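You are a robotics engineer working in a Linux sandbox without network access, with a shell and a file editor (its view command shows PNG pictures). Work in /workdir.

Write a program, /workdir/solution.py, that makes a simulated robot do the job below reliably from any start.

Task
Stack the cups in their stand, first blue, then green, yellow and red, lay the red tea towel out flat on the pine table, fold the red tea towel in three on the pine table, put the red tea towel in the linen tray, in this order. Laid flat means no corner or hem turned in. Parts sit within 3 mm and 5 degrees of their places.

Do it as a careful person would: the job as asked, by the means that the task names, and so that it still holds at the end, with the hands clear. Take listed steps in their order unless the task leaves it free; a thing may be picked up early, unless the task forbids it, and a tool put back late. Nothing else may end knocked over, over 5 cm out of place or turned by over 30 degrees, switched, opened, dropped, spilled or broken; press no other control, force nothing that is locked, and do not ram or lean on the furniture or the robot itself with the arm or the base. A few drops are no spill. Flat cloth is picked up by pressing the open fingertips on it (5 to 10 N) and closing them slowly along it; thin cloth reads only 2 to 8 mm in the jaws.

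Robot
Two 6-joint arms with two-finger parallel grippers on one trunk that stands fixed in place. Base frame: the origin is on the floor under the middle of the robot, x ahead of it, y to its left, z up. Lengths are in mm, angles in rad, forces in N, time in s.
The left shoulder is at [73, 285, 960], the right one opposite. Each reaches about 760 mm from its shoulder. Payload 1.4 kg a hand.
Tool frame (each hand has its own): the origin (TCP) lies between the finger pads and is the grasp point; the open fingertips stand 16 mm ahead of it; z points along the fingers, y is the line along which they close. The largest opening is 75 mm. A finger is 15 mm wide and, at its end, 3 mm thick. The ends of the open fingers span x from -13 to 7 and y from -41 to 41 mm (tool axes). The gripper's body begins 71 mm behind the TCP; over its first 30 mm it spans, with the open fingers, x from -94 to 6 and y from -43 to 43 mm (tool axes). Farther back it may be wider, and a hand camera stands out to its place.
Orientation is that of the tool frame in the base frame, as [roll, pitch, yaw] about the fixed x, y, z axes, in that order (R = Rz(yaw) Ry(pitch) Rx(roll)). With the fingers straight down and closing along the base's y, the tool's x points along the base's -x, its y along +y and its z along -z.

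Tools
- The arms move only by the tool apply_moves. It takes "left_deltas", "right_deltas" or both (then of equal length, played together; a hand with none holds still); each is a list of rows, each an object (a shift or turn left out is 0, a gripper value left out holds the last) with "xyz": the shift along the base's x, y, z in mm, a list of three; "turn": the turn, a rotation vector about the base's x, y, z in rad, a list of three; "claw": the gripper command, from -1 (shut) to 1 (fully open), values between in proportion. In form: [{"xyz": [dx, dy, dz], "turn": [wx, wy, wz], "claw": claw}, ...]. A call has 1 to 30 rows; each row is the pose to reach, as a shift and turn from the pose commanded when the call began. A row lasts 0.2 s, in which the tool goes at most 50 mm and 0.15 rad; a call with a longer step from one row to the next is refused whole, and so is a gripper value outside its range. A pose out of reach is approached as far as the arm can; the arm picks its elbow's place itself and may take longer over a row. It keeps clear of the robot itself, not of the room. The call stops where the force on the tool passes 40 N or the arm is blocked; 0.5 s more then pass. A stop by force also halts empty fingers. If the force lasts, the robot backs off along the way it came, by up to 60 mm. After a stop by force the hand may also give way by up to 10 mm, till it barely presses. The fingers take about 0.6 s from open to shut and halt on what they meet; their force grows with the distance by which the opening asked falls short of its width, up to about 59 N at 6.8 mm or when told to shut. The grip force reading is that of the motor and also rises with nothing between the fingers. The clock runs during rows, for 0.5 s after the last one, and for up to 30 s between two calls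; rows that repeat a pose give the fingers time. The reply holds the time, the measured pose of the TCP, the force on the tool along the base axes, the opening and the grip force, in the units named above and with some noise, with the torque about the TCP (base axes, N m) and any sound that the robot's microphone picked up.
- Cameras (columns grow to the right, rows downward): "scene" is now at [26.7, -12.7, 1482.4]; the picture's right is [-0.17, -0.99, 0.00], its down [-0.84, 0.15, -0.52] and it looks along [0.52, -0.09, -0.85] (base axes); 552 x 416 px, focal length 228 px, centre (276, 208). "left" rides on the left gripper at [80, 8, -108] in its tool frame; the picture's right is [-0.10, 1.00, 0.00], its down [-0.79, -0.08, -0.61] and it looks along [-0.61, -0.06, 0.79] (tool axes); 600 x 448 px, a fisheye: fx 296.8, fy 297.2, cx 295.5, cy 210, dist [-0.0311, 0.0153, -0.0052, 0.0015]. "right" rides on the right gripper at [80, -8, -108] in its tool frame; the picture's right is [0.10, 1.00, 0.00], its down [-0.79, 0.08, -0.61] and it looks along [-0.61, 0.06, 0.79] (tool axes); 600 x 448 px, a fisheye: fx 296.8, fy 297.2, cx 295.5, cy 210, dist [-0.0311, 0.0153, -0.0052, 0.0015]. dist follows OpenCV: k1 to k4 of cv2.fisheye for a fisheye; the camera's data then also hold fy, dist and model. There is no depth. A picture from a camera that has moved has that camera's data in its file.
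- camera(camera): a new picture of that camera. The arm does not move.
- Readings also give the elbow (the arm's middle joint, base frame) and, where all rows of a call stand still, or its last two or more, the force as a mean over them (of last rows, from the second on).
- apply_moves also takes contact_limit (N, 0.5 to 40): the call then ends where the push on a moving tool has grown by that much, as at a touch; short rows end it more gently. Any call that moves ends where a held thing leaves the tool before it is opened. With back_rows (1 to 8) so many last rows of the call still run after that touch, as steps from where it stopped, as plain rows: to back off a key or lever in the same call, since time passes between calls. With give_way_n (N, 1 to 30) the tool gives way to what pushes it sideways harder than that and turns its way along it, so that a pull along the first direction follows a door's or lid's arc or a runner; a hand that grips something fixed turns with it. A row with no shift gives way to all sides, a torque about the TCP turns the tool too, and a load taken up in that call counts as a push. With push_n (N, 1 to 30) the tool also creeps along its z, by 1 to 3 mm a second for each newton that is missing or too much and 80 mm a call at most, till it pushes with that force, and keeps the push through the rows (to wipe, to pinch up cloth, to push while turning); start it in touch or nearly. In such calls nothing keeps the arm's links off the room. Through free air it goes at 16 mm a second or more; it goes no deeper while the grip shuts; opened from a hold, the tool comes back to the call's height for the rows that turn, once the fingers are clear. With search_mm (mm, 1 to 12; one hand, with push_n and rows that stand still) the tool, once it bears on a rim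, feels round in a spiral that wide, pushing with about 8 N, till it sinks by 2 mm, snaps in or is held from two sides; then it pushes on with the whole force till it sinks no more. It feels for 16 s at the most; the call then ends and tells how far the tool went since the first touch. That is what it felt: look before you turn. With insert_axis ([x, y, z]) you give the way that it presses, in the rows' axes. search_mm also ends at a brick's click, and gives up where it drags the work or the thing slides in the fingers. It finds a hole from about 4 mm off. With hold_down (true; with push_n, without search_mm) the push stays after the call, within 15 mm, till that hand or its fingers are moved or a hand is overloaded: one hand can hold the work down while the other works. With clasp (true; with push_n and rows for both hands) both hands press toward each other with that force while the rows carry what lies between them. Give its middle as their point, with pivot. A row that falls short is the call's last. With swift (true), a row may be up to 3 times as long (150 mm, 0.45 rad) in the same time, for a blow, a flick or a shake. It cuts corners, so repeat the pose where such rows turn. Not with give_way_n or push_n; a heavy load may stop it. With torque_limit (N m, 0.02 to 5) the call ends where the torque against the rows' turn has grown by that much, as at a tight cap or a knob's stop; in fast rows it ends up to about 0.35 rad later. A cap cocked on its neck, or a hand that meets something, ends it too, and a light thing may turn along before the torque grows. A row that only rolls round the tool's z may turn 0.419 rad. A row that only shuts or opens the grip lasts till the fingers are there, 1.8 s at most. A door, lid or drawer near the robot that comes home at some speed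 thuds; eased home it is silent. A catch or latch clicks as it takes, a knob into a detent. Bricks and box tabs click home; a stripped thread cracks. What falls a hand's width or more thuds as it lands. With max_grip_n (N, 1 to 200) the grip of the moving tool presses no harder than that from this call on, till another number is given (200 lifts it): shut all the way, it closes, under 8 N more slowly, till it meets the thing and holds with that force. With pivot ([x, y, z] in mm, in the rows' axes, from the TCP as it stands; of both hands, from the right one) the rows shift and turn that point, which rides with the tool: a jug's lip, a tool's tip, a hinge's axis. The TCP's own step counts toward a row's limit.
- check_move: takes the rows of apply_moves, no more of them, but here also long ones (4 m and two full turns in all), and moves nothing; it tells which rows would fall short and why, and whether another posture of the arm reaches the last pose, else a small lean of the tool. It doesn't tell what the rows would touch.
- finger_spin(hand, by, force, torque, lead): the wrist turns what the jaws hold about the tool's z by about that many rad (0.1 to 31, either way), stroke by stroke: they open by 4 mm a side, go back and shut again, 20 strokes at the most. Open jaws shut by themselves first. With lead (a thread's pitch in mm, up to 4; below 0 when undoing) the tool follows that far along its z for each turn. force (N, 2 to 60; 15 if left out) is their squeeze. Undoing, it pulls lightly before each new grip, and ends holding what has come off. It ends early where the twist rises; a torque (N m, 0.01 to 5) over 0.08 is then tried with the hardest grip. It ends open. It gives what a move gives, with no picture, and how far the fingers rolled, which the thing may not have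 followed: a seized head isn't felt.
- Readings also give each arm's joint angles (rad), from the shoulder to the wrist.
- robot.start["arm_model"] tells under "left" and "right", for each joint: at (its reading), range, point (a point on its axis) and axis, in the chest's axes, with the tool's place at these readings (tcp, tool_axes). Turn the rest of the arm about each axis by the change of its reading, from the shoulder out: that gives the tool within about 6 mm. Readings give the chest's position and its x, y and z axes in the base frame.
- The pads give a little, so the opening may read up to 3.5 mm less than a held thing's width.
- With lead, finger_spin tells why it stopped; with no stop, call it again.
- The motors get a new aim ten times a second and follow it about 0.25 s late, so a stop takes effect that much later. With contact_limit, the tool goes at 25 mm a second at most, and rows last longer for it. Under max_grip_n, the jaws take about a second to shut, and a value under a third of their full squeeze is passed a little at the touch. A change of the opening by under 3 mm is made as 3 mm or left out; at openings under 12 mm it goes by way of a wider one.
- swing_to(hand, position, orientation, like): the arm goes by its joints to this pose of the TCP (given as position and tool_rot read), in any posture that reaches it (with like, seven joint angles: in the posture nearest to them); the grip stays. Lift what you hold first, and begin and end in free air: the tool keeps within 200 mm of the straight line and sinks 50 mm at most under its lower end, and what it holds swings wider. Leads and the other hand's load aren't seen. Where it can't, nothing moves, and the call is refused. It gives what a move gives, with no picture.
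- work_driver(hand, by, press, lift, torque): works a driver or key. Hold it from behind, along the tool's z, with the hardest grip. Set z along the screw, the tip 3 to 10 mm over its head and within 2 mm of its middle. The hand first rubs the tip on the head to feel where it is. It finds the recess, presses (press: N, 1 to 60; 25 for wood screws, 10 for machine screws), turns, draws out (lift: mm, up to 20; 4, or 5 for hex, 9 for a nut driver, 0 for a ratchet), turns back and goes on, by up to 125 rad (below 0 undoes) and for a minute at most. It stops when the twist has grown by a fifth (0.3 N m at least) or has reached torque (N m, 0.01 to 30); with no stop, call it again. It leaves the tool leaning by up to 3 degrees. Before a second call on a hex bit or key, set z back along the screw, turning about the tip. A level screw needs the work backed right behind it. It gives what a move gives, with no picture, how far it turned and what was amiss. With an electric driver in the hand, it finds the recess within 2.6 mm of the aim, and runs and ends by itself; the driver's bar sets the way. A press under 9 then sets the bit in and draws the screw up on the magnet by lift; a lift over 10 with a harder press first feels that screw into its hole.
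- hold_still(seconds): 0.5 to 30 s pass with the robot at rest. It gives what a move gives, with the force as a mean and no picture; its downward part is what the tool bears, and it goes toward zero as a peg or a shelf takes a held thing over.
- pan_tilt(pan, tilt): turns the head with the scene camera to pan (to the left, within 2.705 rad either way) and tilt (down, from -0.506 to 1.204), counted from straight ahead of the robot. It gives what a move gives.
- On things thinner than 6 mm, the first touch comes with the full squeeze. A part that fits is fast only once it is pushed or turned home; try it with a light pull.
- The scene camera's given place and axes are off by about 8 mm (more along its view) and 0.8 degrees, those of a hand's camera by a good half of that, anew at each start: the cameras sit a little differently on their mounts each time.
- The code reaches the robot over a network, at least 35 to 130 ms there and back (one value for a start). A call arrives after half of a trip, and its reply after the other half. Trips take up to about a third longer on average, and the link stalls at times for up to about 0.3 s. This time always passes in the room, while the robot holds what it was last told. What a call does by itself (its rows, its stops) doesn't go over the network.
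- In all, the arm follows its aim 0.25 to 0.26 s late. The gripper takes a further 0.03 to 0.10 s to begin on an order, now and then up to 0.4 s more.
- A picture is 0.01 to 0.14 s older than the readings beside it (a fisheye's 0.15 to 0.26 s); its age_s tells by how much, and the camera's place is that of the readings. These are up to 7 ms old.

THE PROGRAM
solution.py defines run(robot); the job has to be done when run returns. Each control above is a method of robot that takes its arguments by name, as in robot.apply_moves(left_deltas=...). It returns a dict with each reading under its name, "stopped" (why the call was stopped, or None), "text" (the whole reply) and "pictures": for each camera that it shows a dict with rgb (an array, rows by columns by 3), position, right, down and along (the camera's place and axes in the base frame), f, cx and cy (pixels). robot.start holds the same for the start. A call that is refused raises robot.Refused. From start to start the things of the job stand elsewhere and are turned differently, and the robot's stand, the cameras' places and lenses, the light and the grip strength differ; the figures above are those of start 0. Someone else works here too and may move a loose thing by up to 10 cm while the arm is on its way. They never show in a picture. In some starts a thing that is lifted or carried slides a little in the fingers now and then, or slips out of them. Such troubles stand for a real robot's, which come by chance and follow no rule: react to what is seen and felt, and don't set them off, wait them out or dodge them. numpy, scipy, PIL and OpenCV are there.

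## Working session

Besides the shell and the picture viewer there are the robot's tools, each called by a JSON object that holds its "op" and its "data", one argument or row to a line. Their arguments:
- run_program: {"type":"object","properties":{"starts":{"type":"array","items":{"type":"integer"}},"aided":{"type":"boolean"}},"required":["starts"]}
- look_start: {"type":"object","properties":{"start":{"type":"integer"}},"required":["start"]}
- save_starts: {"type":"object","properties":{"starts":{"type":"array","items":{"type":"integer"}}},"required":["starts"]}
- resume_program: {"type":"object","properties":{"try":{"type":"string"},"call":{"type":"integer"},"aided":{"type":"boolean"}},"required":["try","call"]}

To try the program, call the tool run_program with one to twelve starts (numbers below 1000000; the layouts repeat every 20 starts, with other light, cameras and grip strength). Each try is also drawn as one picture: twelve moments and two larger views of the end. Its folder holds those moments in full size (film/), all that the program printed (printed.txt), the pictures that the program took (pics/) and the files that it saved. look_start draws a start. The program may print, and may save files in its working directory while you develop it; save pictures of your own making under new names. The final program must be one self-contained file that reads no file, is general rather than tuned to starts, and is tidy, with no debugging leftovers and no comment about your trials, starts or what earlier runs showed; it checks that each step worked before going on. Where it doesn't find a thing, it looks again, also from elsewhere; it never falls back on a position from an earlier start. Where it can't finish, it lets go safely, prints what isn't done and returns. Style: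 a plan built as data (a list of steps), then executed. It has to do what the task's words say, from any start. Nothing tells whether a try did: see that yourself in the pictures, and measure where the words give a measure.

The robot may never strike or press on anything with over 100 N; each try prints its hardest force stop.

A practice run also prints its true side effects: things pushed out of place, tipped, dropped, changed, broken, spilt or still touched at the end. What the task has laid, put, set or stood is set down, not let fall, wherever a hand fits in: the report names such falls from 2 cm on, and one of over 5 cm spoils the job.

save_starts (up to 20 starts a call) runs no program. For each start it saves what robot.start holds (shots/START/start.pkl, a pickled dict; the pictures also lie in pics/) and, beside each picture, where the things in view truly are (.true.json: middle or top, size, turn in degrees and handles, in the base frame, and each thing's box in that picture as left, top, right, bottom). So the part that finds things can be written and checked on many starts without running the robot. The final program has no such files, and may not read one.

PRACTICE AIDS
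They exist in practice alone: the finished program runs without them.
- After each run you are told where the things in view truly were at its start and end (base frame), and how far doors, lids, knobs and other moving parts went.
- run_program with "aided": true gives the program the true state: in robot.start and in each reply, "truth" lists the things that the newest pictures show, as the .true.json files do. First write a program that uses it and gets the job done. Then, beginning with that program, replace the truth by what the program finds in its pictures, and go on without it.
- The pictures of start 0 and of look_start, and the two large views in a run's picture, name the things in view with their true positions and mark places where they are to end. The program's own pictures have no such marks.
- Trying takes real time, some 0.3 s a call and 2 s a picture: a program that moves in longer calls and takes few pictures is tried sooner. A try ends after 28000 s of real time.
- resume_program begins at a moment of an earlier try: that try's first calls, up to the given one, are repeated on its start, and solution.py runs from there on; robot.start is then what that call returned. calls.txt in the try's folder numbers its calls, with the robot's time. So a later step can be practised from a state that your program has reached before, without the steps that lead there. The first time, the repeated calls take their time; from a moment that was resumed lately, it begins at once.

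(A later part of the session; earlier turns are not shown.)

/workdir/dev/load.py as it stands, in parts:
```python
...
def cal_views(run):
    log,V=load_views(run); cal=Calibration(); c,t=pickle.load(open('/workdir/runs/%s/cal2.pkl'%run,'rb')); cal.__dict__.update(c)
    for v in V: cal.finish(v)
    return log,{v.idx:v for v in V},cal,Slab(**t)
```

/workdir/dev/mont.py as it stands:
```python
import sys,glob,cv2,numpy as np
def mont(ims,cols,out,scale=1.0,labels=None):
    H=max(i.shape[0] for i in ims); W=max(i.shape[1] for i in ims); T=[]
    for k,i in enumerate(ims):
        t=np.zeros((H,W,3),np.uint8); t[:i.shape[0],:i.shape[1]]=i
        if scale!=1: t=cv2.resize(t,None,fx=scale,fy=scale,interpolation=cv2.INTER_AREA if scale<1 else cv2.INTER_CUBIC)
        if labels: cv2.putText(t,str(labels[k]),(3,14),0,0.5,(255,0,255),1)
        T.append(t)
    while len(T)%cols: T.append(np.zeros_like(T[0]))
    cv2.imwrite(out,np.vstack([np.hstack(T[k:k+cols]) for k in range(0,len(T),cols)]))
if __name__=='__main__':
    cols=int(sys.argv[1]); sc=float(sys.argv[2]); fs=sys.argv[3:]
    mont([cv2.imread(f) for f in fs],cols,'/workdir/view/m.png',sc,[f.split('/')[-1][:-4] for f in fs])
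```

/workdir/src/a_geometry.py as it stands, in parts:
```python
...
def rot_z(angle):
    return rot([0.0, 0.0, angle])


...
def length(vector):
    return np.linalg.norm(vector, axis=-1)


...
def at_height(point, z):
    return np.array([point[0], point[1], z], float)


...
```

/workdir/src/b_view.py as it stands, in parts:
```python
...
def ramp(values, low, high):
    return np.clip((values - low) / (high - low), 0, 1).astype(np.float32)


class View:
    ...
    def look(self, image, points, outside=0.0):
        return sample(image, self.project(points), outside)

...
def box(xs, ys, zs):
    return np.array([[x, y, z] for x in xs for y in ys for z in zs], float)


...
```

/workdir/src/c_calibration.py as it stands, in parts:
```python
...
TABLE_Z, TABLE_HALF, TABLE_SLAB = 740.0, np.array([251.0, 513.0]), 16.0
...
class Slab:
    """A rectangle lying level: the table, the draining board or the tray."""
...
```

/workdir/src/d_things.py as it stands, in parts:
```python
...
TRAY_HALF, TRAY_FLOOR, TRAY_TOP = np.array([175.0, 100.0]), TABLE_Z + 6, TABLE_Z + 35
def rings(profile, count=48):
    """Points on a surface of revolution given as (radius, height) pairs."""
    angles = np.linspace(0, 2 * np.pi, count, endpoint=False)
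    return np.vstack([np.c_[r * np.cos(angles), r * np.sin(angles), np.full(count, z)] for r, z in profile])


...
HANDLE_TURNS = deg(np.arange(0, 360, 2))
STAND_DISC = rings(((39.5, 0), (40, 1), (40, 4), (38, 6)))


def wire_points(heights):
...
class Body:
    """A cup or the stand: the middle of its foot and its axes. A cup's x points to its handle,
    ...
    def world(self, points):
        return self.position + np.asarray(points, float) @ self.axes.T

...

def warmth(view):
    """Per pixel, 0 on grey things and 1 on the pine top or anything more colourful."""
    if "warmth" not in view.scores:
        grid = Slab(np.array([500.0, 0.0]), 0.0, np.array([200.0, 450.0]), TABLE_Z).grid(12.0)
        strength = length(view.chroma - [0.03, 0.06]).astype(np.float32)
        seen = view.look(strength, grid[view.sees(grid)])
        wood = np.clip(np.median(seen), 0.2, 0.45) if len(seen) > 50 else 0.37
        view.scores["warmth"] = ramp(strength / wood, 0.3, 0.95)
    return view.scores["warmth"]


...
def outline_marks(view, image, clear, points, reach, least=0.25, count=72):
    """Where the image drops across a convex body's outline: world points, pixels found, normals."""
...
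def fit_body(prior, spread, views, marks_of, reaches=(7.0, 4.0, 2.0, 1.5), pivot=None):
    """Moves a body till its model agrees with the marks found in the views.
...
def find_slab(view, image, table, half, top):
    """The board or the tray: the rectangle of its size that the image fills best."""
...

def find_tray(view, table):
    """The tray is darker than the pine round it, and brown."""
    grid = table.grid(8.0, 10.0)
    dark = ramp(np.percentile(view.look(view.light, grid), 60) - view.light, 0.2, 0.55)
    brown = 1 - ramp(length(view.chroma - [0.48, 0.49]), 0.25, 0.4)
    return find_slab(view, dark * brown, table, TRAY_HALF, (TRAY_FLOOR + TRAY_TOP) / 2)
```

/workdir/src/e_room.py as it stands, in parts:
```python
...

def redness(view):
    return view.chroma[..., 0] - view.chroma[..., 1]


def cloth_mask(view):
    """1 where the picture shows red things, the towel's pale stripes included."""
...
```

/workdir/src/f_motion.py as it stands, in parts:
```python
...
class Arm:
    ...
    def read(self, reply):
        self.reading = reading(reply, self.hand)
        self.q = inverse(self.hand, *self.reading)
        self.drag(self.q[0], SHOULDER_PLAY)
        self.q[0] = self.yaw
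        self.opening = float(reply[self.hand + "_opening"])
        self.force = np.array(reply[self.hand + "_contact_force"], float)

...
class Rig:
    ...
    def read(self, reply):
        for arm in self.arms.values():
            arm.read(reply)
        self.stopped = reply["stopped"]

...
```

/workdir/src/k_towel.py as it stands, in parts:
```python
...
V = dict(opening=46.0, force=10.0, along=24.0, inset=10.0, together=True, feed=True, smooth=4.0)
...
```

View /workdir/view/m.png

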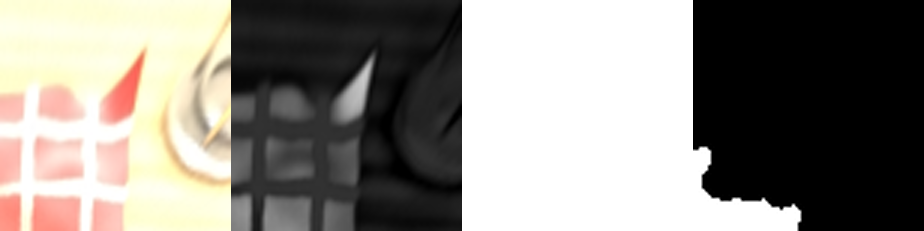

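```bash
cd /workdir; python3 - <<'E'
import re
s=open('src/d_things.py').read()
old=s[s.index('def find_tray'):]
new='''def find_tray(view, table):
    """The tray is darker than the pine round it, and brown; None if its outline is not clear."""
    grid = table.grid(8.0, 10.0)
    dark = ramp(np.percentile(view.look(view.light, grid), 60) - view.light, 0.2, 0.55)
    brown = 1 - ramp(length(view.chroma - [0.48, 0.49]), 0.25, 0.4)
    tray = find_slab(view, dark * brown, table, TRAY_HALF, (TRAY_FLOOR + TRAY_TOP) / 2)
    if tray is None:
        return None
    clear = view.clear * (redness(view) < 0.3)

    def marks(view, body, reach):
        return outline_marks(view, -view.light, clear, body.world(TRAY_HULL), reach, 0.15, 120)

    body = Body(at_height(tray.centre, TABLE_Z), rot_z(tray.yaw))
    body = fit_body(body, np.r_[10.0, 10.0, 1e-4, 1e-4, 1e-4, 0.05], [view], marks, (22.0, 14.0, 8.0))
    trace("tray", body)
    return Slab(body.position[:2], body.yaw, TRAY_HALF, TRAY_TOP) if body.match > 0.4 else None
'''
s=s.replace(old,new)
s=s.replace('''STAND_DISC = rings(((39.5, 0), (40, 1), (40, 4), (38, 6)))
''','''STAND_DISC = rings(((39.5, 0), (40, 1), (40, 4), (38, 6)))
TRAY_HULL = np.vstack([rings(((12, 2), (12, 34)), 16) + corner for corner in box((163, -163), (88, -88), [0])])
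''')
e=open('src/e_room.py').read()
red='''def redness(view):
    return view.chroma[..., 0] - view.chroma[..., 1]


'''
e=e.replace(red,''); s=s.replace('def warmth(view):',red+'def warmth(view):')
open('src/d_things.py','w').write(s); open('src/e_room.py','w').write(e)
E
cat > dev/traycheck.py <<'E'
exec(open('/workdir/dev/load.py').read())
M=[0]
def trace(t,b): M[0]=b.match
for run in sys.argv[1:]:
    run=run.split('/')[-1]
    try: log,V,cal,table=cal_views(run)
    except Exception as e: continue
    out=[]
    for k,v in [(k,v) for k,v in V.items() if v.name=='scene' and k>0][::3][:5]:
        t=[t for t in v.truth or [] if t['name']=='linen tray' and 'centre' in t]
        f=find_tray(v,table)
        out.append('%d:%s'%(k,'None %.2f'%M[0] if f is None else '%s %.1f m%.2f'%((f.centre-t[0]['centre'][:2]).round() if t else '?',(np.degrees(f.yaw)-t[0]['yaw'])%180-90 if t else 0,M[0])))
    print(run,'|'.join(out),flush=True)
E
time python3 dev/traycheck.py runs/022_* runs/021_* runs/020_*
```

```text
022_start1 26:[1. 1.] -0.0 m0.99|50:[1. 1.] -0.6 m1.00|112:[1. 1.] 0.2 m0.91|174:None 0.28|226:[-2.  0.] 0.2 m0.89
022_start12 26:[-1.  2.] 0.0 m1.00|49:[-1.  2.] 0.1 m0.99|103:[-3.  2.] 0.7 m0.76|144:[-4.  2.] 0.6 m0.75|195:[-2.  1.] 0.6 m0.71
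022_start28 26:[ 1. -0.] -0.0 m1.00|50:[ 1. -0.] -0.1 m0.98|114:None 0.02|183:None 0.07
022_start29 26:[-3.  4.] -0.2 m1.00|49:[-4.  3.] -0.2 m1.00|91:[-4.  3.] -0.2 m1.00|158:[-4.  4.] -0.1 m1.00|225:[-3.  4.] -0.2 m1.00
022_start3 26:[4. 4.] -0.6 m1.00|49:[4. 3.] -0.2 m1.00|91:[4. 3.] -0.2 m0.99|136:[4. 4.] -0.6 m1.00|178:[5. 3.] -0.3 m0.98
022_start35 26:[-1.  1.] -0.2 m0.99|49:[-1.  1.] -0.2 m1.00|115:[-1.  1.] -0.2 m0.99|178:[-1.  1.] -0.2 m0.99
022_start54 26:[ 1. -0.] -0.6 m1.00|49:[1. 0.] -0.6 m1.00|113:[ 1. -0.] -0.6 m1.00|162:[1. 0.] -0.6 m1.00|200:[ 1. -0.] -0.6 m1.00
022_start56 26:[4. 2.] -0.4 m1.00|49:[4. 2.] -0.4 m1.00|96:[4. 2.] -0.4 m1.00|158:[4. 2.] -0.4 m1.00|202:[5. 2.] -0.0 m0.95
022_start65 26:[-2. -2.] -0.2 m0.99|49:[-2. -2.] -0.2 m0.99|101:[-2. -2.] -0.2 m0.99|161:[-2. -2.] -0.2 m0.99|202:[ 0. -8.] -3.4 m0.59
022_start75 26:[-1.  3.] -0.3 m0.99|49:[-1.  3.] -0.2 m1.00|106:[-1.  3.] -0.3 m1.00|160:[-1.  3.] -0.3 m1.00|208:[-1.  3.] -0.3 m1.00
020_start1 26:[1. 1.] 0.1 m0.97|41:[-22.   1.] -0.2 m0.59
020_start12 26:[-3.  2.] 0.1 m0.99|38:[-50.   2.] 0.1 m0.63|55:[-3.  2.] 0.1 m1.00|88:? 0.0 m0.83|108:[-3.  2.] 0.1 m1.00
020_start15 26:[-2.  3.] -0.1 m1.00|38:[-37.   2.] 0.3 m0.50|55:[-2.  2.] -0.0 m0.98|88:[20.  2.] 0.1 m0.64|110:[-2.  3.] -0.1 m1.00
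020_start3 26:[4. 4.] -0.6 m1.00|38:None 0.38|55:[4. 4.] -0.6 m1.00
020_start8 26:[1. 1.] -0.0 m1.00|38:[-19.   1.] -0.1 m0.70|56:[1. 1.] -0.1 m0.99|76:[-19.   1.] -0.3 m0.68
020_start9 26:[-1.  4.] -0.3 m0.98|38:[-21.   5.] -0.3 m0.57|56:[-1.  4.] -0.1 m0.99
real	0m50.053s
user	0m48.003s
sys	0m1.559s
```

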